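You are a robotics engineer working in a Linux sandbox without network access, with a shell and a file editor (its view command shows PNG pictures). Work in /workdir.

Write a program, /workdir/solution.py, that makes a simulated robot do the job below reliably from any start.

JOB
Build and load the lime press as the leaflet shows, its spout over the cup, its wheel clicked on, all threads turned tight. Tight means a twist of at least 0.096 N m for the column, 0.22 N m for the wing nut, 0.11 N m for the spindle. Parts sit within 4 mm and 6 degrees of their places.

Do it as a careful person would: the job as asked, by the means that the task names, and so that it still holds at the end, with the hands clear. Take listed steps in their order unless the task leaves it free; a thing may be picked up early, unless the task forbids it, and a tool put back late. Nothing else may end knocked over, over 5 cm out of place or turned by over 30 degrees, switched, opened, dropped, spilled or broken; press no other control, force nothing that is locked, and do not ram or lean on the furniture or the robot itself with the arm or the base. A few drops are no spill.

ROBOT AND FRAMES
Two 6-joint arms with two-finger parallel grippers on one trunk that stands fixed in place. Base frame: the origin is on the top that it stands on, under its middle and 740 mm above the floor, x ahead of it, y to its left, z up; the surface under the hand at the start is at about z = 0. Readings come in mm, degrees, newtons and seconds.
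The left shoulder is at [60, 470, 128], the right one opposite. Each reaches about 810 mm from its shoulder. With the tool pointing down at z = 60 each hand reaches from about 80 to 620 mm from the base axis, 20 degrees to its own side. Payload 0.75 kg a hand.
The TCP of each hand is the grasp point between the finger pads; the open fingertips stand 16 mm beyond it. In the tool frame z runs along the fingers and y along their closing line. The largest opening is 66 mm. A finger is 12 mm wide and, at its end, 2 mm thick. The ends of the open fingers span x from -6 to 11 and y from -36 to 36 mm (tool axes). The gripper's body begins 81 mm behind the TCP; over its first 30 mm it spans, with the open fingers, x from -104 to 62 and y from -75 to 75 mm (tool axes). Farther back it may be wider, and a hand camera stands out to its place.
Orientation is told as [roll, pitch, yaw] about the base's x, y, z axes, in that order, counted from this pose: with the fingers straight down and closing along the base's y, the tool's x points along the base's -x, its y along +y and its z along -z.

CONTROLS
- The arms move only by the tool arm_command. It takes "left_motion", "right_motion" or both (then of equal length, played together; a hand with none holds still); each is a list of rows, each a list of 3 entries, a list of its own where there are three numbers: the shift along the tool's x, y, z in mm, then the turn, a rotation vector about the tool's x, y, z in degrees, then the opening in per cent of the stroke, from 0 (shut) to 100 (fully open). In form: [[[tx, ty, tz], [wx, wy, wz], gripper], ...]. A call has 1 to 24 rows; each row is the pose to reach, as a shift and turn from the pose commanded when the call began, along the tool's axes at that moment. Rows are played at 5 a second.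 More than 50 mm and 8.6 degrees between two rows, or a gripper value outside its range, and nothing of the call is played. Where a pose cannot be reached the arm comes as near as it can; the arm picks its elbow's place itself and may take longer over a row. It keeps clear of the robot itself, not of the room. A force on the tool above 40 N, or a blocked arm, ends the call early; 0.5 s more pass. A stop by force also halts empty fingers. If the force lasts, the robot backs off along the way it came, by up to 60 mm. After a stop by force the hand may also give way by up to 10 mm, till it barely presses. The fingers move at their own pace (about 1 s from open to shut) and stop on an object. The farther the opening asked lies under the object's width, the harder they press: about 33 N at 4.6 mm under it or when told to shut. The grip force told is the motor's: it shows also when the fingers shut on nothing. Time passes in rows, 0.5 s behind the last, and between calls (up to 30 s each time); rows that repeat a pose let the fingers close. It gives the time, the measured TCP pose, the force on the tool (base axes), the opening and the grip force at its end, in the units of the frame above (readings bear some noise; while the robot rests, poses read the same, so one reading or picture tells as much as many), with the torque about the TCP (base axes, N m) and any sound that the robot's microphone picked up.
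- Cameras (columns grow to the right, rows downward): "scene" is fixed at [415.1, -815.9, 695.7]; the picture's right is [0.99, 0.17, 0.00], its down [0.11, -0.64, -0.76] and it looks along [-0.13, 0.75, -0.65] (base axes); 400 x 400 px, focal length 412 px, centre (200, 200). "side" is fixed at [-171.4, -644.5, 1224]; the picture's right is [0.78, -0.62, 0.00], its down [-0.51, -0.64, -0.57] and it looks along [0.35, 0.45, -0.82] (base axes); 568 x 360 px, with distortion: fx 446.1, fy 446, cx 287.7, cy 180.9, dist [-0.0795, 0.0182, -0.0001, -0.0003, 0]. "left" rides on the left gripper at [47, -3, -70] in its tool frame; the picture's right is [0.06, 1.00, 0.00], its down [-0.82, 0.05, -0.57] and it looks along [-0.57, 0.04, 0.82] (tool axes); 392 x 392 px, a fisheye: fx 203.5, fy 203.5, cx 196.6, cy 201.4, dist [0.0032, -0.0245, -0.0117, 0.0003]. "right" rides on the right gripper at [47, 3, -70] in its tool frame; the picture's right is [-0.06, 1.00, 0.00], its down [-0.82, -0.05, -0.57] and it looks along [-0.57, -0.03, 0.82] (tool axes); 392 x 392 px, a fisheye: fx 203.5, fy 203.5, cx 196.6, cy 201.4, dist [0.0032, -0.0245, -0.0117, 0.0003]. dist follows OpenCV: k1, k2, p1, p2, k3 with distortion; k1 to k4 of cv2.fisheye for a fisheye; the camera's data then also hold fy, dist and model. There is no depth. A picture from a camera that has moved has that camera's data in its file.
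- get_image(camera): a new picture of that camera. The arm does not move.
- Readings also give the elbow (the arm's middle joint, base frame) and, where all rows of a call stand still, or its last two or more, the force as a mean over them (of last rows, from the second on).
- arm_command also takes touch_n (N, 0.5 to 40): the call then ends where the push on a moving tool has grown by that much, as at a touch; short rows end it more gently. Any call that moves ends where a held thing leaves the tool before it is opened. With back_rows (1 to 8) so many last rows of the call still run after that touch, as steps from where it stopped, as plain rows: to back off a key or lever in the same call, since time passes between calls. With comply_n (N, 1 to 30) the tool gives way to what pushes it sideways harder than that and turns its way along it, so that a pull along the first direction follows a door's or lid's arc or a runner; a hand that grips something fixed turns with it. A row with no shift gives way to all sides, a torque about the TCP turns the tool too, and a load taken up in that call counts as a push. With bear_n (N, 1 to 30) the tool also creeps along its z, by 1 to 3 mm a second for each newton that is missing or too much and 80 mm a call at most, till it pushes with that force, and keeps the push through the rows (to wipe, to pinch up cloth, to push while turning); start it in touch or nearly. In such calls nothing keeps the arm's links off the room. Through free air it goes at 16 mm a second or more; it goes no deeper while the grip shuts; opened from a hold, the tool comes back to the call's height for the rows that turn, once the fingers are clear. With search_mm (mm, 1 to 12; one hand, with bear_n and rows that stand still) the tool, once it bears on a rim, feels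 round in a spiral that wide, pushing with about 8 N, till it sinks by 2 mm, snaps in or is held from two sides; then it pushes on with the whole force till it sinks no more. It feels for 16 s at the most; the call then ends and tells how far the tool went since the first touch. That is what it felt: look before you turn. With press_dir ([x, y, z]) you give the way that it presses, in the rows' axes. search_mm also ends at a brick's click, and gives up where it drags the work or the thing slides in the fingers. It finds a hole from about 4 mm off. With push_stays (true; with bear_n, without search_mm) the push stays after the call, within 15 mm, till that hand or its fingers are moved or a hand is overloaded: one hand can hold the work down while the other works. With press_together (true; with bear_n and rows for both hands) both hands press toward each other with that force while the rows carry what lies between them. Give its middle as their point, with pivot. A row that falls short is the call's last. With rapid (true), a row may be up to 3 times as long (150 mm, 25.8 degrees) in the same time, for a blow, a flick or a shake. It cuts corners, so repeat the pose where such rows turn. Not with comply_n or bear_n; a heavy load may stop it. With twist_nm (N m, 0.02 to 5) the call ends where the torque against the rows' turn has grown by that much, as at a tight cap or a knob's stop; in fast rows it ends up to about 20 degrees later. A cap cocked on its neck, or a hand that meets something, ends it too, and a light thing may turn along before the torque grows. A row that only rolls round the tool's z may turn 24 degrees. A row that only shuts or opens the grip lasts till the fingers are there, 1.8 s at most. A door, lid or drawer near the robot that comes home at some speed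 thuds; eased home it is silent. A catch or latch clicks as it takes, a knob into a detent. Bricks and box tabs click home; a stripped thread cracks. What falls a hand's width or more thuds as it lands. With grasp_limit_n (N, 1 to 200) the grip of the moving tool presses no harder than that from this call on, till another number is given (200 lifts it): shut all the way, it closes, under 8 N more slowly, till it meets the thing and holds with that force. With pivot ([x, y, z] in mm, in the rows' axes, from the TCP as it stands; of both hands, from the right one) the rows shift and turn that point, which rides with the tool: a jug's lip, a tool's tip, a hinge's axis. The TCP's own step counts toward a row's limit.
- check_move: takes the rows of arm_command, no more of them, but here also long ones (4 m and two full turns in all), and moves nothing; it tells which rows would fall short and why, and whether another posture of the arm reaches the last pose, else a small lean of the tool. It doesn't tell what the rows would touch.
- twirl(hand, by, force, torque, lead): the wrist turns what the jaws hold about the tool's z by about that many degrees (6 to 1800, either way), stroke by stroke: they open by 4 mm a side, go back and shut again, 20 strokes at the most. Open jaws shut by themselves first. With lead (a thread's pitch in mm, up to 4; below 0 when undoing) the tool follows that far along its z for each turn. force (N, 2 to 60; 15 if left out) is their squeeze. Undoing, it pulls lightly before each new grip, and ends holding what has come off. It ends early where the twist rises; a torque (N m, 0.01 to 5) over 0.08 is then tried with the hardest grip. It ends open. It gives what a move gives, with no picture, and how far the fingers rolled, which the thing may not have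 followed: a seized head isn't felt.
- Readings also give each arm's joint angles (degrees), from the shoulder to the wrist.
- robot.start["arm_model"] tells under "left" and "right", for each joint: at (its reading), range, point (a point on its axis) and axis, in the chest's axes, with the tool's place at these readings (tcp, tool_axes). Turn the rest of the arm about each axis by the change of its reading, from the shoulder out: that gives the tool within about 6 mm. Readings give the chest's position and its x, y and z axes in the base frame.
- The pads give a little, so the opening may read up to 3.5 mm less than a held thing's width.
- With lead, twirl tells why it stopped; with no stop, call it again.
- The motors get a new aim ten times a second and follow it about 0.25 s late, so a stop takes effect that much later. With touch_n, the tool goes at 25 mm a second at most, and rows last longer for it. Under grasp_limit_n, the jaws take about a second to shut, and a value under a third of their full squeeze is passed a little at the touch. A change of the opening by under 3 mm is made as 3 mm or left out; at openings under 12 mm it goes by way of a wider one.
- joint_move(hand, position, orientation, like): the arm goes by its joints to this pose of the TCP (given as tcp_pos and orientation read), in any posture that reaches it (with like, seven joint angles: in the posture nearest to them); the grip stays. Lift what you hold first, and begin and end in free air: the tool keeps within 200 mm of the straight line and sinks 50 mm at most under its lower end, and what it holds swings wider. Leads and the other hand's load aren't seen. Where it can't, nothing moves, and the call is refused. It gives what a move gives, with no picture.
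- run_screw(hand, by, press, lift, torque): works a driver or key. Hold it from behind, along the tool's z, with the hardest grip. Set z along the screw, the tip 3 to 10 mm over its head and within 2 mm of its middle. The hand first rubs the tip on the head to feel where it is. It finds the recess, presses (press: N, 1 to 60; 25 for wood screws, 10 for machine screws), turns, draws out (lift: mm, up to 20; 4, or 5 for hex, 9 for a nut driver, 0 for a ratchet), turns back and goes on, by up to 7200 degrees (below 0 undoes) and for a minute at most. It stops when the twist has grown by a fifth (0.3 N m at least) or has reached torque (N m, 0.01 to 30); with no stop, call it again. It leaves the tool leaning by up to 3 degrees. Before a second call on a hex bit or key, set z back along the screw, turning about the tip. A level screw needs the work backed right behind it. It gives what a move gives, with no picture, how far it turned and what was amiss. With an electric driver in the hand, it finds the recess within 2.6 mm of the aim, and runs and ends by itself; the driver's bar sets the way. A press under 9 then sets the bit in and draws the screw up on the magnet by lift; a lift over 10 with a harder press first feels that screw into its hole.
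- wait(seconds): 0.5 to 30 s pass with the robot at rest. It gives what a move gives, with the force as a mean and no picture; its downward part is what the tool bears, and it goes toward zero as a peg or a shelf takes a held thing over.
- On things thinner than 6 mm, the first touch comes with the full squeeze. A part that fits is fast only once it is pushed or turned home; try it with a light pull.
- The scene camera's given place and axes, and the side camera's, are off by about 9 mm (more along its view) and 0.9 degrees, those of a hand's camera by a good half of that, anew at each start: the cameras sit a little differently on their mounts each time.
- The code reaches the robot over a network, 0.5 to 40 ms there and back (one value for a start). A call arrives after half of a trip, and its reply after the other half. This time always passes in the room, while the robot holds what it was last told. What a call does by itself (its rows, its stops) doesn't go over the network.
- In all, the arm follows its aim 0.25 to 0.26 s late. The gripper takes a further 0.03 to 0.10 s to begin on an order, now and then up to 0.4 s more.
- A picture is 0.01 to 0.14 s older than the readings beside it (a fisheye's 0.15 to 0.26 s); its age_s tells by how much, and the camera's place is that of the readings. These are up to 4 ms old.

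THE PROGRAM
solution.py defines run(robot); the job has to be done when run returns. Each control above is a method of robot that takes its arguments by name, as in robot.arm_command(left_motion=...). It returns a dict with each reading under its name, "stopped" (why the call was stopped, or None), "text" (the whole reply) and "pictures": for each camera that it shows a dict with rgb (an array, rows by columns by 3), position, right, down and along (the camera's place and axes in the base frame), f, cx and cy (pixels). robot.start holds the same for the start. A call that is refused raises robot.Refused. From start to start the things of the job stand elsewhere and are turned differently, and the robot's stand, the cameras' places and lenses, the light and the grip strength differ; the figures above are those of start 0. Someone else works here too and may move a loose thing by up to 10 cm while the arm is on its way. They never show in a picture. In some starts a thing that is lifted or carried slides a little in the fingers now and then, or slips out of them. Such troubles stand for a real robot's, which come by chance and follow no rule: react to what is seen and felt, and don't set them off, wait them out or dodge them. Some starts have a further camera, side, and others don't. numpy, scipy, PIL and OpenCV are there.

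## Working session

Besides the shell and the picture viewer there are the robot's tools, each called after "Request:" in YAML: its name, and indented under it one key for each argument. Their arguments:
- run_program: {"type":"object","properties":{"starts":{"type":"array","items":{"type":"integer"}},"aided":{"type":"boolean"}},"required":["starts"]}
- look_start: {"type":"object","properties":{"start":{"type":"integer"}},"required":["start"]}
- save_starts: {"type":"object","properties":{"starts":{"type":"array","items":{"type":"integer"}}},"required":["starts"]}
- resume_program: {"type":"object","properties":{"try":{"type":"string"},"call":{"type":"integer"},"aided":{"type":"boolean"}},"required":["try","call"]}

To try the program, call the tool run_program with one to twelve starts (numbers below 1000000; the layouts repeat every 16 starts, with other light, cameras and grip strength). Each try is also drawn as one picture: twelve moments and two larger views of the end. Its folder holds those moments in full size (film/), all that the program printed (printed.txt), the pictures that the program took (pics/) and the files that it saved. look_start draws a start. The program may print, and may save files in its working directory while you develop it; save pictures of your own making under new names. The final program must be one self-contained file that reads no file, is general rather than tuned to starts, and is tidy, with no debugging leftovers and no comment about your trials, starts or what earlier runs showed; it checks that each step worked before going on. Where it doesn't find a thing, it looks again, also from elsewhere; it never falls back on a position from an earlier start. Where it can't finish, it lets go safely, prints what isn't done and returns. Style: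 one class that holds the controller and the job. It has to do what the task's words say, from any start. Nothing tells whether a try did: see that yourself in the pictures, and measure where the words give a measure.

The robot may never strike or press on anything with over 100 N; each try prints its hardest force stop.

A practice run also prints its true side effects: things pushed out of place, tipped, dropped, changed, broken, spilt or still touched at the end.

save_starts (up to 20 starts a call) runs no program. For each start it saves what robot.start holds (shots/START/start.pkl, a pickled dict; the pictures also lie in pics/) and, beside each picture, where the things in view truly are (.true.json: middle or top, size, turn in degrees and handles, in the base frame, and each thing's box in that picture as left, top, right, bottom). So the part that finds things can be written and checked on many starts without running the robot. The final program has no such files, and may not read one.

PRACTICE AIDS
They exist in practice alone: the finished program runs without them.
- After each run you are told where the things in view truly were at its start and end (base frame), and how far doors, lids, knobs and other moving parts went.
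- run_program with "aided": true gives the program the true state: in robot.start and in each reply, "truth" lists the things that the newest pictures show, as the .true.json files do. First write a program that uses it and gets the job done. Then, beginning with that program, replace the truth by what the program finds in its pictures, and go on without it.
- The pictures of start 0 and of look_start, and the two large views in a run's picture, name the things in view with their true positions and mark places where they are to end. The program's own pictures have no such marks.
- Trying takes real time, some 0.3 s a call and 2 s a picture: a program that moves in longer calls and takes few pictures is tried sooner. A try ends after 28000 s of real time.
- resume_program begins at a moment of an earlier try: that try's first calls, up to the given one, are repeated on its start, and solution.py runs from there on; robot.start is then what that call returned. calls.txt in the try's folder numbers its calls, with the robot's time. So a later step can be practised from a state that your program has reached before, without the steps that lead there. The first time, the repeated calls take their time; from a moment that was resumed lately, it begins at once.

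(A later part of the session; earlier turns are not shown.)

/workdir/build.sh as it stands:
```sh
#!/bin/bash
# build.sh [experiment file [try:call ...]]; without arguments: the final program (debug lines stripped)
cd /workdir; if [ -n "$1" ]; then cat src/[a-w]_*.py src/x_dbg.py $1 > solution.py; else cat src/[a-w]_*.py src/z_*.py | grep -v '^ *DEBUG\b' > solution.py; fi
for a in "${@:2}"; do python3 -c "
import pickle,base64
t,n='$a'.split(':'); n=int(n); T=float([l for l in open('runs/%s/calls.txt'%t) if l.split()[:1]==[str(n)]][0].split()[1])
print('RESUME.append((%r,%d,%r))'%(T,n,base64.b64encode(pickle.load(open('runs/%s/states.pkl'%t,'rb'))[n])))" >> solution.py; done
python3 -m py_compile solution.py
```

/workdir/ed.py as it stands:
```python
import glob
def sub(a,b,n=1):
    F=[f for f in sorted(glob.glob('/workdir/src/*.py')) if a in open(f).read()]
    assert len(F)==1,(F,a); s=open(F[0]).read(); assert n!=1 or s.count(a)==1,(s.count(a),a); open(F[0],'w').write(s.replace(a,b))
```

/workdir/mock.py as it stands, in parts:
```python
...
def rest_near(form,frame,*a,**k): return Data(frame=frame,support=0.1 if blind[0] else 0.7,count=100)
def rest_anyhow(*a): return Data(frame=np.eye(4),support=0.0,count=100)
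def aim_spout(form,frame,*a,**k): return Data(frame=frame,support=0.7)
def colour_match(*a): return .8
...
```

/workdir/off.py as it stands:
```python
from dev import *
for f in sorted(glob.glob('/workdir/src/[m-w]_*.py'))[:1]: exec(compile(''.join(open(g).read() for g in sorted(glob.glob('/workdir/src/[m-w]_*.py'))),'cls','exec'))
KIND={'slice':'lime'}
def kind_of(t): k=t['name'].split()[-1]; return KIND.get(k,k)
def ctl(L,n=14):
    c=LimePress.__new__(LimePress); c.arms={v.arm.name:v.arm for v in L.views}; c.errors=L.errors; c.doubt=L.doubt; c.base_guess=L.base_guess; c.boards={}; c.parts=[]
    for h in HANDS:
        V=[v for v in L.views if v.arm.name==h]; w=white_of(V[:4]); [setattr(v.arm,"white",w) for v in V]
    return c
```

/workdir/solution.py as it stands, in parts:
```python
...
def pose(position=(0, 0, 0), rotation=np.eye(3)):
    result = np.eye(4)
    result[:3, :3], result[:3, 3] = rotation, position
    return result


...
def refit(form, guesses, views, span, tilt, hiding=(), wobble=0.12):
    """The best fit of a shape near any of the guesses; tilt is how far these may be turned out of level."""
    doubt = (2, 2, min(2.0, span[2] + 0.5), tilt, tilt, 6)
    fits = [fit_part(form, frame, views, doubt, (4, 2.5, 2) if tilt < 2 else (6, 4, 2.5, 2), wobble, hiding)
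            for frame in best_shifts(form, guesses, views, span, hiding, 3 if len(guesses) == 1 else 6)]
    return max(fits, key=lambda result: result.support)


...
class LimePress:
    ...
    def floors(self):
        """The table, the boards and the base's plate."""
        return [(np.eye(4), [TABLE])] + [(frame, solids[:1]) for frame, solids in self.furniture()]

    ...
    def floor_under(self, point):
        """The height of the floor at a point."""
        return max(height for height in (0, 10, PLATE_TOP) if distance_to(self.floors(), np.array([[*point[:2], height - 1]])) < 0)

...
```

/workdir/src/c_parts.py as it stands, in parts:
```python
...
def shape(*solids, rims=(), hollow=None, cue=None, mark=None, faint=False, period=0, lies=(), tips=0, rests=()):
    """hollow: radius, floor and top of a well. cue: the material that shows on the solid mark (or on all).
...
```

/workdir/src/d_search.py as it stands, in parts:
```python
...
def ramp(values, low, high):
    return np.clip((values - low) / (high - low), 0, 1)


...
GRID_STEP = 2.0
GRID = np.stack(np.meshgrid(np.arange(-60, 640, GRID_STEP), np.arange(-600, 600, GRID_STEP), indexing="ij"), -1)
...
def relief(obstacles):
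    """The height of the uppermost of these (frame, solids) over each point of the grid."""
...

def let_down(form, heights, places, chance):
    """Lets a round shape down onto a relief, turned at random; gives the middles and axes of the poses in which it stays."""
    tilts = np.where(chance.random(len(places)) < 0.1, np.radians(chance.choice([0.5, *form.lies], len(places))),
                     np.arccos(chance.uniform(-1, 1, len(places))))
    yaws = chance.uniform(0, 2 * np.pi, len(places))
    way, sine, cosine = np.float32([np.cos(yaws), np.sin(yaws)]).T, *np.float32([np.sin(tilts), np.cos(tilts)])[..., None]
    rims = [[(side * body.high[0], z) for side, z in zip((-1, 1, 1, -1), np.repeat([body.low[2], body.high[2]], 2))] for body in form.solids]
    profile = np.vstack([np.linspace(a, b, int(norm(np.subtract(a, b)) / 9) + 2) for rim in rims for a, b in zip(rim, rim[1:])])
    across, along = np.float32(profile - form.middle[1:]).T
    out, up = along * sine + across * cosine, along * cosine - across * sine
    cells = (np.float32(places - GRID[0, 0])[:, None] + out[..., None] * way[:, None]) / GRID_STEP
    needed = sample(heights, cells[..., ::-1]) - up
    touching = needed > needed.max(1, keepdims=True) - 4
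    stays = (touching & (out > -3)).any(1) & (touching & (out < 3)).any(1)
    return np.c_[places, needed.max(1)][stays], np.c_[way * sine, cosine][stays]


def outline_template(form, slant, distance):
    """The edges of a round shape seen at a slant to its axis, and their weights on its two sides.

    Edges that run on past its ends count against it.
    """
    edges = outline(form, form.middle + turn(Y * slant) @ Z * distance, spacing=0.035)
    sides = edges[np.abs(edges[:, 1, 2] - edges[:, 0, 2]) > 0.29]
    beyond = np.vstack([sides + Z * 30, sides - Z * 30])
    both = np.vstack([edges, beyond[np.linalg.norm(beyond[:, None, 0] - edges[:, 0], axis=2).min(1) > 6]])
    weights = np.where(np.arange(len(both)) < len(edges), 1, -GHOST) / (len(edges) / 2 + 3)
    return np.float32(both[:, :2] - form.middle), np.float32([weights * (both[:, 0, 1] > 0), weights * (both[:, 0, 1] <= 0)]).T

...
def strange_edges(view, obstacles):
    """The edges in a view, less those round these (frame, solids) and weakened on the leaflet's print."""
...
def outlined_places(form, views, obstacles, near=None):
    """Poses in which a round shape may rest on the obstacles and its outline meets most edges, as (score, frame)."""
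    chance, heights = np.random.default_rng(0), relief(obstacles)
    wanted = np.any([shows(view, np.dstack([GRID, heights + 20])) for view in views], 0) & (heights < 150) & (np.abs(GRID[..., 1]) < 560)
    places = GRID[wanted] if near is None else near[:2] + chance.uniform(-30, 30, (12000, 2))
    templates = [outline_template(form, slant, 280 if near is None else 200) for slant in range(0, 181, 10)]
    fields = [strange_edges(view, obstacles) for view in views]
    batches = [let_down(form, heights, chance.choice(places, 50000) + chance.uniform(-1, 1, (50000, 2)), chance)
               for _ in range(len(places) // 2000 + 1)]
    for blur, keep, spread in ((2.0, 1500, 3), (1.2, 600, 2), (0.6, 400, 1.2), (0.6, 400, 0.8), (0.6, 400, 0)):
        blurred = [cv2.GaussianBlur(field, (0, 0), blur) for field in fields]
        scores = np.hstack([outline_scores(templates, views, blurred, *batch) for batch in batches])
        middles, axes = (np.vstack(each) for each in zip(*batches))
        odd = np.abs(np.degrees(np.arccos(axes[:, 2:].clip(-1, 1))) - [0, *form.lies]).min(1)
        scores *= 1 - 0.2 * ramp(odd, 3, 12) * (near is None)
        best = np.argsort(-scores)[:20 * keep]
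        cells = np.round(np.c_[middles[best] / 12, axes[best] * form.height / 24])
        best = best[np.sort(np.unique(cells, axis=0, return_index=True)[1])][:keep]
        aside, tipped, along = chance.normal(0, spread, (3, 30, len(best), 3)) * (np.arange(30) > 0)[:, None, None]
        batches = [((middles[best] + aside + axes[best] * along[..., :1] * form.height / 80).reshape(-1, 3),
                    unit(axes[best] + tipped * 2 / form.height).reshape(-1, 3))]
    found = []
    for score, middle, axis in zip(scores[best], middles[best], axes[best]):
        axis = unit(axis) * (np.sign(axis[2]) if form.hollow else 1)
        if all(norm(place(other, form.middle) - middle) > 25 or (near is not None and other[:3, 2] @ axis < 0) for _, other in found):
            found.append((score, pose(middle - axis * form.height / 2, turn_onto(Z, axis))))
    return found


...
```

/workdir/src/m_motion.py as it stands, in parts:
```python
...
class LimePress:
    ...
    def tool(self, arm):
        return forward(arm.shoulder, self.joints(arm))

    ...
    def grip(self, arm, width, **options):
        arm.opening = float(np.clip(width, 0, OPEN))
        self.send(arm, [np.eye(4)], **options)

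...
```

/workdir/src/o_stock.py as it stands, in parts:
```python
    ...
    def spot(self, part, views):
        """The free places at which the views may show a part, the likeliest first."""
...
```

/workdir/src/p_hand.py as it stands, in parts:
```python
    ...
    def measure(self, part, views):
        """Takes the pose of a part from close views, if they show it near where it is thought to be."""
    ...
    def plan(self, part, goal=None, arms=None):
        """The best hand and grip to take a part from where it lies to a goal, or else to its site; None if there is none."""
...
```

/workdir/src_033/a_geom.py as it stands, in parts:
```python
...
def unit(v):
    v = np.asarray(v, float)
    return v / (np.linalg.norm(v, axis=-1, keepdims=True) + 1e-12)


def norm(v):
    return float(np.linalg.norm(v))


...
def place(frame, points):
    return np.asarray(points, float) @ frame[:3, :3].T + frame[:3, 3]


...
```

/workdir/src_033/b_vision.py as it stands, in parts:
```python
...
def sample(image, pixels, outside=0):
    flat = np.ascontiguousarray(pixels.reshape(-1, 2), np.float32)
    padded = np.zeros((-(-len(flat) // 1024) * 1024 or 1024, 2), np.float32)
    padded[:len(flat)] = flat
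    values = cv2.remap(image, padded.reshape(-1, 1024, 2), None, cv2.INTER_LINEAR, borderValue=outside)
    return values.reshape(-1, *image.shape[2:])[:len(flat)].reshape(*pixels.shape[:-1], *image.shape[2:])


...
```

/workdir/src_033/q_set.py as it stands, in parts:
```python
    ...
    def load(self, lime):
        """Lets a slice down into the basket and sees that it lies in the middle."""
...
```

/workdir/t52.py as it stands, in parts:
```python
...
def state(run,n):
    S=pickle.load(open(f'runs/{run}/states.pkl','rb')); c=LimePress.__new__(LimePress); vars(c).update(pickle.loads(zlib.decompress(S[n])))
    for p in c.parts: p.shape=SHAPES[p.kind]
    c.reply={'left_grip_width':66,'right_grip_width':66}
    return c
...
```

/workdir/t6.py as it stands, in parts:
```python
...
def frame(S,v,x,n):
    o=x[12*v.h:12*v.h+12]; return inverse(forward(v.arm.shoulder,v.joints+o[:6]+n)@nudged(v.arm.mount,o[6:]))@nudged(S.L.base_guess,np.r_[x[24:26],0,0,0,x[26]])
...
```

```bash
cd /workdir; cat > t64.py <<'E'
from off import *
from t52 import state
def near_truth(c,p): return ''
for run,mk,kind,idx,src in (('033_start20',384,'column',(84,85),(470,-100)),('033_start30',448,'column',(86,87),(465,-251)),('033_start16',184,'basket',(44,45),(445,132))):
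    L=load(run); c=state(run,mk); part=min([p for p in c.parts if p.kind==kind],key=lambda p:norm(p.frame[:2,3]-src)); part.fallen=True
    c.allowed=lambda *a:True
    V=[L.views[i] for i in idx]; t=time.time(); F=c.spot(part,V); print([place(f,part.shape.middle).round() for f in F[:3]],time.time()-t)
    for part.frame in F[:3][::-1]:
        t=time.time(); print(c.measure(part,V),'%.0fs'%(time.time()-t))
    t=time.time(); p=c.plan(part); print(p and (p.arm.name,p.grip.lean,p.grip.point,p.cost,p.tool[:3,2]),time.time()-t)
E
python3 t64.py
```

```text
[array([ 510., -103.,   57.]), array([454., 274.,  20.]), array([ 540., -100.,   68.])] 4.813252687454224
    free [524.75 -99.44  50.55] [0.75, 0.06, 0.66] score 0.13 support 0.52
    free [ 521.63 -100.02   50.32] [-0.81, -0.1, -0.57] score 0.12 support 0.48
    free [536.69 -95.13  73.7 ] [0.68, 0.09, 0.73] score 0.12 support 0.46
  measure column [524.75 -99.44  50.55] [0.75, 0.06, 0.66] support 0.39 colour 1.00Traceback (most recent call last):
  File "/workdir/t64.py", line 9, in <module>
    t=time.time(); print(c.measure(part,V),'%.0fs'%(time.time()-t))
                         ~~~~~~~~~^^^^^^^^
  File "cls", line 534, in measure
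  File "cls", line 541, in refit_boards
  File "/workdir/src/d_search.py", line 69, in fit_part
    middle, gleams = place(guess, form.middle), form.gleams and abs(guess[2, 2]) < 0.5
                                                ^^^^^^^^^^^
AttributeError: 'types.SimpleNamespace' object has no attribute 'gleams'
```

```bash
cd /workdir; cat > e1.py <<'E'
from ed import sub
s=open('src/d_search.py').read()
a=s.index('def let_down'); b=s.index('def outline_template')
s=s[:a]+'''def let_down(form, heights, places, axes):
    """Lets a round shape down onto a relief; gives the heights of its middle, and whether it would stay so."""
    rims = [[(side * body.high[0], z) for side, z in zip((-1, 1, 1, -1), np.repeat([body.low[2], body.high[2]], 2))] for body in form.solids]
    profile = np.vstack([np.linspace(a, b, int(norm(np.subtract(a, b)) / 9) + 2) for rim in rims for a, b in zip(rim, rim[1:])])
    across, along = np.float32(profile - form.middle[1:]).T
    sine, cosine = np.float32([np.hypot(*axes[:, :2].T), axes[:, 2]])[..., None]
    out, up = along * sine + across * cosine, along * cosine - across * sine
    cells = (np.float32(places[:, None, :2] - GRID[0, 0]) + out[..., None] * np.float32(unit(axes[:, None, :2]))) / GRID_STEP
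    needed = sample(heights, cells[..., ::-1]) - up
    touching = needed > needed.max(1, keepdims=True) - 4
    return needed.max(1), (touching & (out > -3)).any(1) & (touching & (out < 3)).any(1)


def random_rests(form, heights, places, chance, count=50000):
    """The middles and axes of poses, drawn at random, in which a round shape rests on a relief."""
    places = chance.choice(places, count) + chance.uniform(-1, 1, (count, 2))
    tilts = np.where(chance.random(count) < 0.1, np.radians(chance.choice([0.5, *form.lies], count)), np.arccos(chance.uniform(-1, 1, count)))
    yaws = chance.uniform(0, 2 * np.pi, count)
    axes = np.c_[np.sin(tilts) * np.cos(yaws), np.sin(tilts) * np.sin(yaws), np.cos(tilts)]
    levels, stays = let_down(form, heights, places, axes)
    return np.c_[places, levels][stays], axes[stays]


'''+s[b:]
open('src/d_search.py','w').write(s)
sub('''    batches = [let_down(form, heights, chance.choice(places, 50000) + chance.uniform(-1, 1, (50000, 2)), chance)
               for _ in range(len(places) // 2000 + 1)]
''','''    batches = [random_rests(form, heights, places, chance) for _ in range(len(places) // 2000 + 1)]
''')
sub('''        scores *= 1 - 0.2 * ramp(odd, 3, 12) * (near is None)
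''','''        scores *= 1 - 0.2 * ramp(odd, 3, 12) * (near is None)
        if spread < 3:
            scores *= 1 - 0.35 * ramp(np.abs(middles[:, 2] - let_down(form, heights, middles, axes)[0]), 4, 14)
''')
E
python3 e1.py; sed -i "s/^    for p in c.parts: p.shape=SHAPES\[p.kind\]/&\n    for k,b in c.boards.items(): b.shape=TRAY if k=='tray' else BOARD/" t52.py; python3 t64.py
```

```text
[array([ 509., -103.,   56.]), array([453., 272.,  19.]), array([539., -99.,  71.])] 5.110288619995117
    free [540.34 -99.14  72.97] [0.78, 0.0, 0.63] score 0.12 support 0.36
    free [514.67 -98.82  65.41] [0.89, 0.02, 0.45] score 0.11 support 0.27
    free [543.45 -97.85  65.96] [-0.68, -0.17, -0.71] score 0.11 support 0.46
  measure column [550.87 -96.51  73.  ] [0.0, 0.0, 1.0] support 0.35 colour 0.83
False 3s
    free [450.87 275.44  23.4 ] [0.53, 0.85, 0.06] score 0.09 support 0.01
    free [432.07 256.69  27.69] [0.51, 0.85, -0.08] score 0.08 support 0.00
    free [419.69 233.95  31.92] [0.79, 0.59, -0.15] score 0.07 support 0.00
  measure column [456.56 260.44  18.36] [-0.0, -0.0, 1.0] support 0.26 colour 0.49
False 2s
    free [540.29 -98.78  72.78] [0.78, 0.01, 0.63] score 0.12 support 0.35
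    free [515.91 -97.19  58.2 ] [-0.86, -0.02, -0.51] score 0.11 support 0.37
    free [ 537.07 -100.81   67.81] [-0.74, -0.21, -0.64] score 0.11 support 0.38
  measure column [ 500.8  -112.55   54.12] [0.0, 0.0, 1.0] support 0.35 colour 0.66
False 3s
('right', 75, array([  0.,   0., 108.]), np.float64(102.33681926396234), array([ 0.76,  0.03, -0.65])) 0.02888321876525879
[array([ 350., -281.,   36.]), array([ 299., -297.,   21.]), array([ 323., -288.,   24.])] 4.617369890213013
  measure column [ 324.93 -276.59   22.5 ] [0.0, -0.0, 1.0] support 0.48 colour 0.73
True 0s
    free [ 355.36 -276.32   29.81] [0.93, 0.36, 0.03] score 0.19 support 0.33
    free [ 354.67 -280.85   36.87] [-0.96, -0.24, -0.11] score 0.18 support 0.42
    free [ 327.86 -286.8    26.61] [-0.93, -0.36, -0.06] score 0.17 support 0.35
  measure column [ 354.67 -280.85   36.87] [-0.96, -0.24, -0.11] support 0.39 colour 0.84
True 3s
    free [ 351.25 -280.25   40.48] [0.92, 0.3, 0.24] score 0.22 support 0.44
    free [ 351.79 -280.67   37.35] [-0.92, -0.28, -0.28] score 0.20 support 0.67
    free [ 374.53 -268.82   29.64] [0.93, 0.36, 0.04] score 0.19 support 0.33
  measure column [ 351.79 -280.67   37.35] [-0.92, -0.28, -0.28] support 0.54 colour 0.83
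True 3s
('right', -64, array([  0.,   0., 126.]), np.float64(77.34831509014533), array([ 0.69,  0.03, -0.72])) 0.1682875156402588
[array([462., 133.,  39.]), array([ 505., -163.,   63.]), array([352.,  54.,  55.])] 5.552852392196655
    free [344.6   53.29  52.64] [-0.02, -0.94, 0.34] score 0.11 support 0.19
    free [360.83  55.51  63.29] [-0.07, 0.86, 0.51] score 0.09 support 0.18
    free [318.07  52.55  55.71] [-0.1, -0.95, 0.29] score 0.08 support 0.15
  measure basket [351.85  69.08  44.47] [-1.0, -0.01, -0.02] support 0.39 colour 0.03
False 5s
  measure basket [ 511.55 -174.05   58.74] [-0.51, 0.52, 0.69] support 0.48 colour 0.14
  board 0.85 [-1.22  4.94  0.08]
True 1s
  measure basket [463.34 132.89  36.54] [0.33, -0.1, 0.94] support 0.66 colour 0.61
True 1s
('left', 30, array([ 0.,  0., 50.]), np.float64(10.257848906449587), array([ 0.18,  0.1 , -0.98])) 0.45791053771972656
```

```bash
cd /workdir; cat > e1.py <<'E'
from ed import sub
sub('''        result, floor = rest_near(form, part.frame, views, self.floors(), hiding), self.floor_under(middle)
''','''        floor, leaning = self.floor_under(middle), part.kind == "column" and part.frame[2, 2] < 0.98
        result = Data(support=-1.0) if leaning else rest_near(form, part.frame, views, self.floors(), hiding)
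''')
sub('''        return refit(form, [pose(middle - form.middle)], views, (span + 4, span + 4, 1.5), 0.4, hiding)
''','''        return refit(form, [pose(middle - form.middle)], views, (span + 4, span + 4, 3), 0.4, hiding)
''')
sub('''        if form.lies and not form.period and part.fallen and result.support < 0.45:''','''        if leaning or (form.lies and not form.period and part.fallen and result.support < 0.45):''')
sub('''        poor = result.support < (0.35 if form.gleams''','''        poor = result.count < 40 * (form.height > 30) or result.support < (0.35 if form.gleams''')
E
python3 e1.py; python3 t64.py | grep -v free; ./build.sh ex_drop.py && python3 lint.py solution.py | grep -v "unused local\|bad call shape"; sed -i 's/^def aim_spout/def rest_freely(*a): return Data(frame=np.eye(4),support=0.0,count=100)\ndef aim_spout/' mock.py; python3 mock.py 3 0.03 1 | tail -5; rm -rf src_034; cp -r src src_034
```

```text
[array([ 509., -103.,   56.]), array([453., 272.,  19.]), array([539., -99.,  71.])] 5.184663534164429
  measure column [543.45 -97.85  65.96] [-0.68, -0.17, -0.71] support 0.35 colour 0.75
False 3s
  measure column [450.87 275.44  23.4 ] [0.53, 0.85, 0.06] support 0.10 colour 0.20
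False 2s
  measure column [515.91 -97.19  58.2 ] [-0.86, -0.02, -0.51] support 0.30 colour 0.20
False 3s
('right', 75, array([  0.,   0., 108.]), np.float64(102.33681926396234), array([ 0.76,  0.03, -0.65])) 0.02819228172302246
[array([ 350., -281.,   36.]), array([ 299., -297.,   21.]), array([ 323., -288.,   24.])] 5.131201505661011
  measure column [ 351.44 -282.11   35.38] [-0.94, -0.26, -0.23] support 0.53 colour 0.85
True 3s
  measure column [ 354.67 -280.85   36.87] [-0.96, -0.24, -0.11] support 0.39 colour 0.84
True 3s
  measure column [ 351.19 -281.1    38.78] [-0.92, -0.29, -0.27] support 0.57 colour 0.82
True 3s
('right', -64, array([  0.,   0., 126.]), np.float64(61.44954658155081), array([ 0.68,  0.04, -0.73])) 0.23539376258850098
[array([462., 133.,  39.]), array([ 505., -163.,   63.]), array([352.,  54.,  55.])] 5.892038583755493
  measure basket [351.85  69.08  44.47] [-1.0, -0.01, -0.02] support 0.39 colour 0.03
False 4s
  measure basket [ 511.55 -174.05   58.74] [-0.51, 0.52, 0.69] support 0.48 colour 0.14
  board 0.85 [-1.22  4.94  0.08]
True 1s
  measure basket [463.34 132.89  36.54] [0.33, -0.1, 0.94] support 0.66 colour 0.61
True 1s
('left', 30, array([ 0.,  0., 50.]), np.float64(10.257848906449587), array([ 0.18,  0.1 , -0.98])) 0.42337632179260254
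unused globals ['STUD_TOP', 'say', 'P', 'run']
dup []
no attr was 1949
no attr was 1949
unused methods ['__init__', 'build']
clash set()
the basket is not in the fingers.
the basket does not sit in its place.
The press is built and loaded.
calls 803 33s
```

```bash
cd /workdir; cat > e1.py <<'E'
from ed import sub
sub('''np.arccos(chance.uniform(-1, 1, count)))''','''np.arccos(chance.uniform(lowest, 1, count)))''')
sub('''    places = chance.choice(places, count) + chance.uniform(-1, 1, (count, 2))
''','''    places, lowest = chance.choice(places, count) + chance.uniform(-1, 1, (count, 2)), -0.42 if form.height > 100 else -1
''')
sub('''def strange_edges(view, obstacles):''','''def strange_edges(view, obstacles, weakening):''')
sub('''(1 - DAMP * print_))[..., None]

DAMP=0.35
''','''(1 - weakening * print_))[..., None]

''')
sub('''strange_edges(view, obstacles) for''','''strange_edges(view, obstacles, 0.35 if near is None else 0.1) for''')
sub('''1, -GHOST)''','''1, -0.7)''')
sub('''
GHOST = 0.7
''','''
''')
E
python3 e1.py; python3 t64.py | head -14; ./build.sh ex_drop.py; rm -rf src_034; cp -r src src_034
```

```text
[array([541., -94.,  72.]), array([450., 269.,  22.]), array([ 193., -371.,   13.])] 4.943169832229614
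    free [ 192.86 -379.     12.58] [-0.19, -0.98, 0.07] score 0.08 support 0.11
    free [ 194.04 -350.57   17.38] [-0.24, -0.97, -0.11] score 0.08 support 0.11
    free [ 191.71 -351.63   15.16] [-0.23, 0.96, -0.16] score 0.06 support 0.10
  measure column [ 192.86 -379.     12.58] [-0.19, -0.98, 0.07] support 0.14 colour 0.00
False 2s
    free [453.39 279.89  18.32] [0.51, 0.86, 0.03] score 0.09 support 0.00
    free [434.   257.92  29.14] [0.51, 0.85, -0.1] score 0.08 support 0.00
    free [417.38 243.11  23.42] [-0.83, -0.55, -0.12] score 0.06 support 0.04
  measure column [453.39 279.89  18.32] [0.51, 0.86, 0.03] support 0.09 colour 0.18
False 2s
    free [539.59 -98.98  73.71] [0.78, 0.0, 0.63] score 0.15 support 0.35
    free [515.05 -98.95  64.94] [0.89, 0.02, 0.46] score 0.14 support 0.26
    free [556.2  -93.54 113.51] [0.1, -0.05, 0.99] score 0.12 support 0.28
```

Request:
run_program:
  starts: [32,33,34,35,36,37,38,39,42,45,46,47]
  aided: true

```text
start 32: the program ran to its end; ended at 2565 s after 1876 calls; force stops 0; side effects: none; picture: runs/034_start32/film.png
truly, at the start (base frame, mm): red press base middle [306.0, -30.0, 30.0], turned -90.0 degrees; blue juice cup middle [201.0, 385.0, 18.0], turned -132.0 degrees; juice pan middle [424.0, 347.0, 21.0], turned -123.0 degrees; black drain disc middle [278.0, 328.0, 14.0], turned -166.0 degrees; steel basket middle [445.0, 132.0, 41.0], turned 180.0 degrees; lime slice middle [122.0, 271.0, 6.0], turned -13.0 degrees; lime slice middle [226.0, 148.0, 16.0], turned 130.0 degrees; wooden plunger middle [313.0, 165.0, 38.0], turned -90.0 degrees; red crossbar middle [349.0, -287.0, 31.0], turned -89.0 degrees; washer middle [282.0, -199.0, 22.0], turned -89.0 degrees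; washer middle [222.0, -200.0, 22.0], turned -89.0 degrees; column middle [417.0, -201.0, 94.0], turned -89.0 degrees; wing nut middle [387.0, -327.0, 18.0], turned 55.0 degrees; column middle [418.0, -261.0, 94.0], turned -89.0 degrees; wing nut middle [192.0, -387.0, 18.0], turned -53.0 degrees; spindle middle [544.0, -387.0, 12.0], turned -58.0 degrees
truly, at the end (base frame, mm): red press base middle [305.0, -30.0, 30.0], turned -90.0 degrees; blue juice cup middle [260.0, -31.0, 36.0], turned -130.0 degrees; juice pan middle [318.0, -30.0, 66.0], turned -84.0 degrees; black drain disc middle [327.0, -29.0, 67.0], turned 164.0 degrees; steel basket middle [328.0, -29.0, 94.0], turned 163.0 degrees; lime slice middle [327.0, -28.0, 77.0], turned 4.0 degrees; lime slice middle [326.0, -29.0, 89.0], turned 129.0 degrees; wooden plunger middle [329.0, -29.0, 123.0], turned -103.0 degrees; red crossbar middle [328.0, -29.0, 165.0], turned -91.0 degrees; washer middle [328.0, -99.0, 170.0], turned -134.0 degrees; washer middle [328.0, 41.0, 170.0], turned -63.0 degrees; column middle [327.0, 40.0, 102.0], turned 42.0 degrees; wing nut middle [327.0, 40.0, 181.0], turned 50.0 degrees; column middle [328.0, -100.0, 102.0], turned -73.0 degrees; wing nut middle [328.0, -100.0, 181.0], turned -39.0 degrees; spindle middle [328.0, -29.0, 191.0], turned 20.0 degrees
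69 [-0.2  0.6] [ 0.7  0.8 -0.8  0.2  0. ]
TRUE wheel 
== mark 1875 t=2561 wall=3681 wheel
                                                                                                                                                                                                                                                                                                                                                                                                                                                                                                                                                                                                                                                                                                                                                                                                                                                                                                                                                                                                                                                                                                                                                                                                                                                                                                                                                                                                                                                                                                                                                                                                                                                                                                                                                                                                                                                                                                                                                                                                                                                                                                                                                                                                                                                                                                                                                                                                      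                                                                                          
ALL DONE

start 33: the program ran to its end; ended at 3223 s after 2373 calls; force stops 0; side effects: none; picture: runs/034_start33/film.png
truly, at the start (base frame, mm): red press base middle [356.0, -30.0, 30.0], turned -90.0 degrees; blue juice cup middle [185.0, 343.0, 18.0], turned -59.0 degrees; juice pan middle [503.0, 354.0, 19.0], turned -152.0 degrees; black drain disc middle [394.0, 328.0, 14.0], turned -31.0 degrees; steel basket middle [493.0, 156.0, 41.0], turned -81.0 degrees; lime slice middle [254.0, 371.0, 6.0], turned -82.0 degrees; lime slice middle [276.0, 148.0, 16.0], turned 130.0 degrees; wooden plunger middle [363.0, 165.0, 38.0], turned -90.0 degrees; red crossbar middle [401.0, -285.0, 31.0], turned -90.0 degrees; washer middle [336.0, -197.0, 22.0], turned -90.0 degrees; washer middle [276.0, -197.0, 22.0], turned -90.0 degrees; column middle [471.0, -200.0, 94.0], turned -90.0 degrees; wing nut middle [515.0, -272.0, 9.0], turned 1.0 degrees; column middle [471.0, -260.0, 94.0], turned -90.0 degrees; wing nut middle [232.0, -394.0, 11.0], turned 102.0 degrees; spindle middle [457.0, -131.0, 12.0], turned 102.0 degrees
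truly, at the end (base frame, mm): red press base middle [356.0, -30.0, 30.0], turned -90.0 degrees; blue juice cup middle [310.0, -30.0, 36.0], turned -37.0 degrees; juice pan middle [370.0, -29.0, 66.0], turned -92.0 degrees; black drain disc middle [379.0, -29.0, 67.0], turned -64.0 degrees; steel basket middle [378.0, -30.0, 94.0], turned -110.0 degrees; lime slice middle [379.0, -29.0, 89.0], turned 51.0 degrees; lime slice middle [379.0, -30.0, 77.0], turned -96.0 degrees; wooden plunger middle [379.0, -31.0, 123.0], turned -118.0 degrees; red crossbar middle [379.0, -29.0, 165.0], turned -90.0 degrees; washer middle [379.0, -99.0, 170.0], turned 4.0 degrees; washer middle [378.0, 41.0, 170.0], turned -47.0 degrees; column middle [378.0, 40.0, 102.0], turned -78.0 degrees; wing nut middle [378.0, -100.0, 181.0], turned 39.0 degrees; column middle [378.0, -100.0, 102.0], turned -82.0 degrees; wing nut middle [378.0, 40.0, 181.0], turned -11.0 degrees; spindle middle [379.0, -29.0, 191.0], turned 47.0 degrees
itted
  put [-0.1  0.6  1.3  0.1 -0.4 -0.1] [0.1, 0.7, 1.3] 55.1
                                                                                                                                                                                                                                                                                                                                                                                                                                                                                                                                                                                                                                                                                                                                                                                                                                                                                                                                                                                                                                                                                                                                                                                                                                                                                                                                                         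                                                                                                                                                                                                                                                                                                                                                                                                                                                                                                                                                                                                                                                                                                                                                                                                                                                                                                                                                                                                                                                                                                                                       
FAILED the wheel cannot be fitted

start 34: the program ran to its end; ended at 1170 s after 985 calls; force stops 0; side effects: none; picture: runs/034_start34/film.png
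truly, at the start (base frame, mm): red press base middle [306.0, -30.0, 30.0], turned -90.0 degrees; blue juice cup middle [221.0, 305.0, 28.0], turned -90.0 degrees; juice pan middle [436.0, 291.0, 24.0], turned 146.0 degrees; black drain disc middle [292.0, 307.0, 14.0], turned -100.0 degrees; steel basket middle [415.0, 165.0, 41.0], turned -63.0 degrees; lime slice middle [127.0, 263.0, 6.0], turned -168.0 degrees; lime slice middle [226.0, 148.0, 16.0], turned 130.0 degrees; wooden plunger middle [313.0, 165.0, 38.0], turned -90.0 degrees; red crossbar middle [346.0, -291.0, 31.0], turned -94.0 degrees; washer middle [287.0, -199.0, 22.0], turned -94.0 degrees; washer middle [227.0, -195.0, 22.0], turned -94.0 degrees; column middle [421.0, -211.0, 94.0], turned -94.0 degrees; wing nut middle [282.0, -267.0, 20.0], turned -94.0 degrees; column middle [417.0, -271.0, 94.0], turned -94.0 degrees; wing nut middle [203.0, -370.0, 18.0], turned -89.0 degrees; spindle middle [453.0, -307.0, 15.0], turned 51.0 degrees
truly, at the end (base frame, mm): red press base middle [306.0, -30.0, 30.0], turned -90.0 degrees; blue juice cup middle [259.0, -29.0, 36.0], turned -74.0 degrees; juice pan middle [319.0, -29.0, 66.0], turned -91.0 degrees; black drain disc middle [328.0, -29.0, 67.0], turned -130.0 degrees; steel basket middle [329.0, -30.0, 94.0], turned -78.0 degrees; lime slice middle [331.0, -29.0, 89.0], turned -157.0 degrees; lime slice middle [330.0, -28.0, 77.0], turned 130.0 degrees; wooden plunger middle [328.0, -29.0, 123.0], turned -91.0 degrees; red crossbar middle [345.0, -290.0, 31.0], turned -94.0 degrees; washer middle [287.0, -199.0, 22.0], turned -88.0 degrees; washer middle [227.0, -195.0, 22.0], turned -94.0 degrees; column middle [328.0, 40.0, 102.0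], turned -96.0 degrees; wing nut middle [282.0, -267.0, 20.0], turned -94.0 degrees; column middle [404.0, -107.0, 14.0], turned 162.0 degrees; wing nut middle [203.0, -369.0, 18.0], turned -89.0 degrees; spindle middle [453.0, -307.0, 15.0], turned 51.0 degrees
eel
  put [ 0.4  0.6  1.1 -0.  -0.  -0.2] [0.5, -0.1, 2.3] 54.9
                                                                                                                                                                                                                                                                                                                                                                                                                                                                                                                                                                                                                                                                                                                                                                                                                                                                                                                                                                                                                                                                                                                                                                                                                                                                                                                                                                                                                                                                                                                                                                                                                                                                                                                                                                                                                                                                                                                                                                                                                                                                                                                                                        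                                                                                                                                                                                                                                                                                                                                        
FAILED the column cannot be fitted

start 35: the program ran to its end; ended at 1934 s after 1406 calls; force stops 0; side effects: none; picture: runs/034_start35/film.png
truly, at the start (base frame, mm): red press base middle [355.0, 20.0, 30.0], turned -90.0 degrees; blue juice cup middle [198.0, 298.0, 18.0], turned 52.0 degrees; juice pan middle [505.0, 312.0, 24.0], turned -29.0 degrees; black drain disc middle [362.0, 336.0, 14.0], turned -91.0 degrees; steel basket middle [470.0, 197.0, 41.0], turned -91.0 degrees; lime slice middle [242.0, 483.0, 6.0], turned 4.0 degrees; lime slice middle [290.0, 188.0, 16.0], turned 129.0 degrees; wooden plunger middle [377.0, 204.0, 38.0], turned -91.0 degrees; red crossbar middle [401.0, -235.0, 31.0], turned -90.0 degrees; washer middle [336.0, -147.0, 22.0], turned -90.0 degrees; washer middle [276.0, -147.0, 22.0], turned -90.0 degrees; column middle [471.0, -150.0, 94.0], turned -90.0 degrees; wing nut middle [336.0, -215.0, 20.0], turned -90.0 degrees; column middle [471.0, -210.0, 94.0], turned -90.0 degrees; wing nut middle [276.0, -215.0, 20.0], turned -90.0 degrees; spindle middle [492.0, -356.0, 19.0], turned -125.0 degrees
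truly, at the end (base frame, mm): red press base middle [360.0, 22.0, 30.0], turned -93.0 degrees; blue juice cup middle [315.0, 24.0, 36.0], turned 80.0 degrees; juice pan middle [373.0, 23.0, 66.0], turned -94.0 degrees; black drain disc middle [382.0, 23.0, 67.0], turned -122.0 degrees; steel basket middle [383.0, 22.0, 94.0], turned -152.0 degrees; lime slice middle [383.0, 22.0, 77.0], turned 116.0 degrees; wooden plunger middle [383.0, 22.0, 123.0], turned -109.0 degrees; red crossbar middle [383.0, 21.0, 165.0], turned -93.0 degrees; washer middle [379.0, -48.0, 170.0], turned -136.0 degrees; washer middle [386.0, 91.0, 170.0], turned -75.0 degrees; column middle [385.0, 91.0, 102.0], turned 26.0 degrees; wing nut middle [385.0, 91.0, 181.0], turned -58.0 degrees; column middle [379.0, -49.0, 102.0], turned -78.0 degrees; wing nut middle [379.0, -49.0, 181.0], turned -132.0 degrees; spindle middle [383.0, 21.0, 191.0], turned -65.0 degrees; black hand wheel middle [383.0, 21.0, 229.0], turned 143.0 degrees
94 [ 0.1 -0.4] [ 0.5  0.6 -0.6  0.5  0. ]
TRUE wheel 
== mark 1405 t=1930 wall=3067 wheel
                                                                                                                                                                                                                                                                                                                                                                                                                                                                                                                                                                                                                                                                                                                                                                                                                                                                                                                                                                                                                                                                                                                                                                                                                                                                                                                               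                                                                                                                                                                                                                                                                                                                                                                                                                                                                                                                                                                                                                                                                                                                                                                                                                                                                                                                                                                                                                                                                                                                                                                 
ALL DONE

start 36: the program ran to its end; ended at 2550 s after 1893 calls; force stops 0; side effects: none; picture: runs/034_start36/film.png
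truly, at the start (base frame, mm): red press base middle [355.0, 70.0, 30.0], turned -90.0 degrees; blue juice cup middle [193.0, 352.0, 18.0], turned -63.0 degrees; juice pan middle [499.0, 379.0, 24.0], turned -110.0 degrees; black drain disc middle [346.0, 397.0, 14.0], turned -90.0 degrees; steel basket middle [487.0, 239.0, 41.0], turned -10.0 degrees; lime slice middle [276.0, 323.0, 16.0], turned 90.0 degrees; lime slice middle [276.0, 248.0, 16.0], turned 130.0 degrees; wooden plunger middle [363.0, 265.0, 38.0], turned -90.0 degrees; red crossbar middle [394.0, -181.0, 31.0], turned -93.0 degrees; washer middle [333.0, -90.0, 22.0], turned -93.0 degrees; washer middle [273.0, -87.0, 22.0], turned -93.0 degrees; column middle [468.0, -99.0, 94.0], turned -93.0 degrees; wing nut middle [424.0, -58.0, 9.0], turned 23.0 degrees; column middle [465.0, -159.0, 94.0], turned -93.0 degrees; wing nut middle [200.0, -265.0, 8.0], turned -157.0 degrees; spindle middle [543.0, -168.0, 12.0], turned 80.0 degrees
truly, at the end (base frame, mm): red press base middle [356.0, 70.0, 30.0], turned -90.0 degrees; blue juice cup middle [310.0, 70.0, 36.0], turned -42.0 degrees; juice pan middle [369.0, 71.0, 66.0], turned -91.0 degrees; black drain disc middle [378.0, 72.0, 67.0], turned -122.0 degrees; steel basket middle [380.0, 71.0, 94.0], turned -25.0 degrees; lime slice middle [379.0, 72.0, 89.0], turned 75.0 degrees; lime slice middle [379.0, 71.0, 77.0], turned 131.0 degrees; wooden plunger middle [381.0, 71.0, 123.0], turned -92.0 degrees; red crossbar middle [379.0, 72.0, 165.0], turned -90.0 degrees; washer middle [379.0, 1.0, 170.0], turned -56.0 degrees; washer middle [379.0, 141.0, 170.0], turned -75.0 degrees; column middle [378.0, 140.0, 102.0], turned -40.0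 degrees; wing nut middle [378.0, 0.0, 181.0], turned 141.0 degrees; column middle [378.0, 0.0, 102.0], turned -61.0 degrees; wing nut middle [378.0, 140.0, 181.0], turned 35.0 degrees; spindle middle [379.0, 72.0, 191.0], turned 66.0 degrees
0.86 [0.2 0. ] [ 0.2  0.8 -0.8  0.8  0. ]
TRUE wheel 
== mark 1892 t=2545 wall=3997 wheel
                                                                                                                                                                                                                                                                                                                                                                                                                                                                                                                                                                                                                                                                                                                                                                                                                                                                                                                                                                                                                                                                                                                                                                                                                                                                                                                                                                                                                                                                                                                                                                                                                                                                                                                                                                                                                                                                                                                                                                                                                                                                                                                                                   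                                                                                                                                                                                                                                                                                                                                             
ALL DONE

start 37: the program ran to its end; ended at 1840 s after 1382 calls; force stops 0; side effects: none; picture: runs/034_start37/film.png
truly, at the start (base frame, mm): red press base middle [355.0, 20.0, 30.0], turned -90.0 degrees; blue juice cup middle [219.0, 339.0, 18.0], turned 103.0 degrees; juice pan middle [483.0, 345.0, 24.0], turned 178.0 degrees; black drain disc middle [357.0, 340.0, 14.0], turned -94.0 degrees; steel basket middle [481.0, 173.0, 41.0], turned 82.0 degrees; lime slice middle [270.0, 463.0, 6.0], turned 81.0 degrees; lime slice middle [277.0, 195.0, 16.0], turned 126.0 degrees; wooden plunger middle [365.0, 207.0, 38.0], turned -94.0 degrees; red crossbar middle [401.0, -235.0, 31.0], turned -90.0 degrees; washer middle [336.0, -147.0, 22.0], turned -90.0 degrees; washer middle [276.0, -147.0, 22.0], turned -90.0 degrees; column middle [471.0, -150.0, 94.0], turned -90.0 degrees; wing nut middle [440.0, -308.0, 18.0], turned -87.0 degrees; column middle [471.0, -210.0, 94.0], turned -90.0 degrees; wing nut middle [276.0, -215.0, 20.0], turned -90.0 degrees; spindle middle [402.0, -416.0, 12.0], turned 124.0 degrees
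truly, at the end (base frame, mm): red press base middle [356.0, 20.0, 30.0], turned -90.0 degrees; blue juice cup middle [309.0, 19.0, 36.0], turned 117.0 degrees; juice pan middle [369.0, 21.0, 66.0], turned -90.0 degrees; black drain disc middle [379.0, 21.0, 67.0], turned -124.0 degrees; steel basket middle [380.0, 20.0, 94.0], turned 51.0 degrees; lime slice middle [379.0, 20.0, 89.0], turned 20.0 degrees; lime slice middle [379.0, 19.0, 77.0], turned 108.0 degrees; wooden plunger middle [381.0, 19.0, 123.0], turned -109.0 degrees; red crossbar middle [378.0, 20.0, 165.0], turned -90.0 degrees; washer middle [378.0, -50.0, 170.0], turned 104.0 degrees; washer middle [387.0, 106.0, 170.0], turned -136.0 degrees; column middle [378.0, 90.0, 102.0], turned 115.0 degrees; wing nut middle [421.0, -267.0, 18.0], turned -88.0 degrees; column middle [378.0, -50.0, 102.0], turned -76.0 degrees; wing nut middle [251.0, -198.0, 20.0], turned -85.0 degrees; spindle middle [389.0, -394.0, 12.0], turned 137.0 degrees
indle
  put [-0.1  0.7  1.1  0.1 -0.1  0.1] [0.5, -0.3, -2.5] 26.8
                                                                                                                                                                                                                                                                                                                                                                                                                                                                                                                                                                                                                                                                                                                                                                                                                                                                                                                                                                                                                                                                                                                                                                                                                                                                                                                                                            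                                                                                                                                                                                                                                                                                                                                                                                                                                                                                                                                                                                                                                                                                                                                                                                                                                                                                                                                                                                                                                                                                                                                    
FAILED the nut cannot be fitted

start 38: the program ran to its end; ended at 1448 s after 1110 calls; force stops 0; side effects: none; picture: runs/034_start38/film.png
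truly, at the start (base frame, mm): red press base middle [356.0, 20.0, 30.0], turned -90.0 degrees; blue juice cup middle [212.0, 359.0, 18.0], turned 158.0 degrees; juice pan middle [502.0, 357.0, 23.0], turned -25.0 degrees; black drain disc middle [346.0, 380.0, 14.0], turned -75.0 degrees; steel basket middle [482.0, 196.0, 41.0], turned 30.0 degrees; lime slice middle [235.0, 466.0, 6.0], turned -43.0 degrees; lime slice middle [281.0, 188.0, 16.0], turned 131.0 degrees; wooden plunger middle [367.0, 207.0, 38.0], turned -89.0 degrees; red crossbar middle [401.0, -235.0, 31.0], turned -90.0 degrees; washer middle [336.0, -147.0, 22.0], turned -90.0 degrees; washer middle [276.0, -147.0, 22.0], turned -90.0 degrees; column middle [471.0, -150.0, 94.0], turned -90.0 degrees; wing nut middle [448.0, -353.0, 18.0], turned 77.0 degrees; column middle [471.0, -210.0, 94.0], turned -90.0 degrees; wing nut middle [276.0, -215.0, 20.0], turned -90.0 degrees; spindle middle [484.0, -98.0, 12.0], turned 56.0 degrees
truly, at the end (base frame, mm): red press base middle [356.0, 20.0, 30.0], turned -90.0 degrees; blue juice cup middle [309.0, 21.0, 36.0], turned 162.0 degrees; juice pan middle [370.0, 20.0, 66.0], turned -94.0 degrees; black drain disc middle [379.0, 20.0, 67.0], turned -117.0 degrees; steel basket middle [379.0, 19.0, 94.0], turned 1.0 degrees; lime slice middle [379.0, 20.0, 89.0], turned -101.0 degrees; lime slice middle [379.0, 20.0, 77.0], turned 132.0 degrees; wooden plunger middle [380.0, 19.0, 123.0], turned -101.0 degrees; red crossbar middle [378.0, 21.0, 165.0], turned -90.0 degrees; washer middle [378.0, 90.0, 170.0], turned -58.0 degrees; column middle [378.0, 90.0, 102.0], turned -65.0 degrees; wing nut middle [452.0, -317.0, 18.0], turned 83.0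 degrees; column middle [378.0, -50.0, 102.0], turned -55.0 degrees; wing nut middle [265.0, -200.0, 20.0], turned -83.0 degrees; spindle middle [392.0, -497.0, 12.0], turned -112.0 degrees; black hand wheel middle [309.0, -358.0, 17.0], turned -149.0 degrees
D wheel
  put [ 0.   0.1  0.1  0.2 -0.4  0.1] [1.0, 1.2, 4.5] 54.8
                                                                                                                                                                                                                                                                                                                                                                                                                                                                                                                                                                                                                                                                                                                                                                                                                                                                                                                                                                                                                                                                                                                                                                                                                                                                                                                                                                                                                                                                                                                                                                                                                                                                                                                                                                                                                                                                                                                                                                                                                                                                                                                                                         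                                                                                                                                                                                                                                                                                                                                       
FAILED the nut cannot be fitted

start 39: the program ran to its end; ended at 3219 s after 1952 calls; force stops 0; side effects: none; picture: runs/034_start39/film.png
truly, at the start (base frame, mm): red press base middle [356.0, -80.0, 30.0], turned -90.0 degrees; blue juice cup middle [233.0, 335.0, 18.0], turned -98.0 degrees; juice pan middle [512.0, 224.0, 22.0], turned -135.0 degrees; black drain disc middle [346.0, 247.0, 14.0], turned -90.0 degrees; steel basket middle [477.0, 98.0, 41.0], turned 134.0 degrees; lime slice middle [193.0, 197.0, 6.0], turned 86.0 degrees; lime slice middle [276.0, 98.0, 16.0], turned 130.0 degrees; wooden plunger middle [363.0, 115.0, 38.0], turned -90.0 degrees; red crossbar middle [400.0, -361.0, 31.0], turned -86.0 degrees; washer middle [329.0, -278.0, 22.0], turned -86.0 degrees; washer middle [269.0, -282.0, 22.0], turned -86.0 degrees; column middle [463.0, -271.0, 94.0], turned -86.0 degrees; wing nut middle [334.0, -345.0, 20.0], turned -86.0 degrees; column middle [468.0, -330.0, 94.0], turned -86.0 degrees; wing nut middle [272.0, -453.0, 18.0], turned 3.0 degrees; spindle middle [519.0, -377.0, 19.0], turned -21.0 degrees
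truly, at the end (base frame, mm): red press base middle [355.0, -79.0, 30.0], turned -90.0 degrees; blue juice cup middle [309.0, -78.0, 36.0], turned -115.0 degrees; juice pan middle [368.0, -77.0, 66.0], turned -94.0 degrees; black drain disc middle [376.0, -78.0, 67.0], turned 93.0 degrees; steel basket middle [377.0, -79.0, 94.0], turned 144.0 degrees; lime slice middle [377.0, -79.0, 89.0], turned -62.0 degrees; lime slice middle [377.0, -80.0, 77.0], turned 103.0 degrees; wooden plunger middle [378.0, -79.0, 123.0], turned -99.0 degrees; red crossbar middle [378.0, -78.0, 165.0], turned -90.0 degrees; washer middle [378.0, -9.0, 170.0], turned -21.0 degrees; column middle [377.0, -9.0, 102.0], turned 7.0 degrees; wing nut middle [378.0, -149.0, 181.0], turned -56.0 degrees; column middle [378.0, -149.0, 102.0], turned -59.0 degrees; wing nut middle [377.0, -9.0, 181.0], turned 53.0 degrees; spindle middle [547.0, -298.0, 12.0], turned 180.0 degrees; black hand wheel middle [344.0, -408.0, 21.0], turned 116.0 degrees
el
  put [ 0.1  0.4  0.7  0.1 -0.1  0. ] [0.1, -0.5, 0.8] 54.7
                                                                                                                                                                                                                                                                                                                                                                                                                                                                                                                                                                                                                                                                                                                                                                                                                                                                                                                                                                                                                                                                                                                                                                                                                                                                                                                                                 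                                                                                                                                                                                                                                                                                                                                                                                                                                                                                                                                                                                                                                                                                                                                                                                                                                                                                                                                                                                                                                                                                                                                               
FAILED the spindle cannot be fitted

start 42: the program ran to its end; ended at 1314 s after 1052 calls; force stops 0; side effects: none; picture: runs/034_start42/film.png
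truly, at the start (base frame, mm): red press base middle [356.0, -80.0, 30.0], turned -90.0 degrees; blue juice cup middle [195.0, 195.0, 18.0], turned 23.0 degrees; juice pan middle [506.0, 226.0, 24.0], turned -72.0 degrees; black drain disc middle [319.0, 298.0, 13.0], turned -1.0 degrees; steel basket middle [474.0, 89.0, 41.0], turned 2.0 degrees; lime slice middle [164.0, 314.0, 6.0], turned -27.0 degrees; lime slice middle [276.0, 98.0, 16.0], turned 130.0 degrees; wooden plunger middle [363.0, 115.0, 38.0], turned -90.0 degrees; red crossbar middle [401.0, -335.0, 31.0], turned -90.0 degrees; washer middle [336.0, -247.0, 22.0], turned -90.0 degrees; washer middle [276.0, -247.0, 22.0], turned -90.0 degrees; column middle [471.0, -250.0, 94.0], turned -90.0 degrees; wing nut middle [336.0, -315.0, 20.0], turned -90.0 degrees; column middle [471.0, -310.0, 94.0], turned -90.0 degrees; wing nut middle [214.0, -450.0, 8.0], turned 88.0 degrees; spindle middle [420.0, -462.0, 19.0], turned -31.0 degrees
truly, at the end (base frame, mm): red press base middle [356.0, -80.0, 30.0], turned -90.0 degrees; blue juice cup middle [309.0, -79.0, 36.0], turned 28.0 degrees; juice pan middle [369.0, -77.0, 66.0], turned -102.0 degrees; black drain disc middle [378.0, -79.0, 67.0], turned -122.0 degrees; steel basket middle [379.0, -80.0, 94.0], turned -15.0 degrees; lime slice middle [378.0, -79.0, 77.0], turned -176.0 degrees; lime slice middle [276.0, 99.0, 16.0], turned 131.0 degrees; wooden plunger middle [363.0, 115.0, 38.0], turned -90.0 degrees; red crossbar middle [401.0, -335.0, 31.0], turned -90.0 degrees; washer middle [336.0, -247.0, 22.0], turned -90.0 degrees; washer middle [277.0, -247.0, 22.0], turned -87.0 degrees; column middle [471.0, -249.0, 94.0], turned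 -92.0 degrees; wing nut middle [343.0, -312.0, 20.0], turned -90.0 degrees; column middle [453.0, -316.0, 94.0], turned -86.0 degrees; wing nut middle [214.0, -450.0, 8.0], turned 88.0 degrees; spindle middle [420.0, -462.0, 19.0], turned -31.0 degrees
wheel
  put [ 0.1  0.4  1.   0.  -0.2  0. ] [-0.1, 0.1, 1.5] 54.4
                                                                                                                                                                                                                                                                                                                                                                                                                                                                                                                                                                                                                                                                                                                                                                                                                                                                                                                                                                                                                                                                                                                                                                                                                                                                                                                                                                                                                                                                                                                                                                                                                                                                                                                                                                                                                                                                                                                                                                                                                                                                                                                                                                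                                                                                                                                                                                                                                                                                                                                
FAILED the lime cannot be fitted

start 45: the program ran to its end; ended at 2162 s after 1275 calls; force stops 0; side effects: none; picture: runs/034_start45/film.png
truly, at the start (base frame, mm): red press base middle [356.0, 20.0, 30.0], turned -90.0 degrees; blue juice cup middle [172.0, 323.0, 18.0], turned -125.0 degrees; juice pan middle [469.0, 292.0, 24.0], turned -86.0 degrees; black drain disc middle [355.0, 367.0, 14.0], turned 9.0 degrees; steel basket middle [452.0, 204.0, 41.0], turned -89.0 degrees; lime slice middle [249.0, 366.0, 16.0], turned 170.0 degrees; lime slice middle [272.0, 189.0, 16.0], turned 131.0 degrees; wooden plunger middle [359.0, 208.0, 38.0], turned -89.0 degrees; red crossbar middle [401.0, -235.0, 31.0], turned -90.0 degrees; washer middle [336.0, -147.0, 22.0], turned -90.0 degrees; washer middle [276.0, -147.0, 22.0], turned -90.0 degrees; column middle [471.0, -150.0, 94.0], turned -90.0 degrees; wing nut middle [336.0, -215.0, 20.0], turned -90.0 degrees; column middle [471.0, -210.0, 94.0], turned -90.0 degrees; wing nut middle [198.0, -313.0, 8.0], turned 52.0 degrees; spindle middle [421.0, -89.0, 12.0], turned 89.0 degrees
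truly, at the end (base frame, mm): red press base middle [355.0, 20.0, 30.0], turned -90.0 degrees; blue juice cup middle [311.0, 20.0, 36.0], turned -95.0 degrees; juice pan middle [369.0, 21.0, 66.0], turned -91.0 degrees; black drain disc middle [378.0, 20.0, 67.0], turned 48.0 degrees; steel basket middle [380.0, 20.0, 94.0], turned -109.0 degrees; lime slice middle [378.0, 20.0, 89.0], turned 142.0 degrees; lime slice middle [377.0, 20.0, 77.0], turned 124.0 degrees; wooden plunger middle [380.0, 21.0, 123.0], turned -101.0 degrees; red crossbar middle [437.0, -212.0, 31.0], turned -88.0 degrees; washer middle [370.0, -126.0, 22.0], turned -88.0 degrees; washer middle [310.0, -128.0, 22.0], turned -88.0 degrees; column middle [572.0, -139.0, 79.0], turned -89.0 degrees; wing nut middle [386.0, -163.0, 20.0], turned -79.0 degrees; column middle [378.0, 90.0, 102.0], turned -88.0 degrees; wing nut middle [198.0, -313.0, 8.0], turned 52.0 degrees; spindle middle [392.0, -496.0, 12.0], turned 86.0 degrees
, 8.0], 52.0, 90)]
FAILED no hand can take the nut to its place
                                                                                                                                                                                                                                                                                                                                                                                                                                                                                                                                                                                                                                                                                                                                                                                                                                                                                                                                                                                                                                                                                                                                                                                                                                                                                                                                                                 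                                                                                                                                                                                                                                                                                                                                                                                                                                                                                                                                                                                                                                                                                                                                                                                                                                                                                                                                                                                                                                                                                                                               
FAILED the column cannot be fitted

start 46: the program ran to its end; ended at 3187 s after 2088 calls; force stops 0; side effects: none; picture: runs/034_start46/film.png
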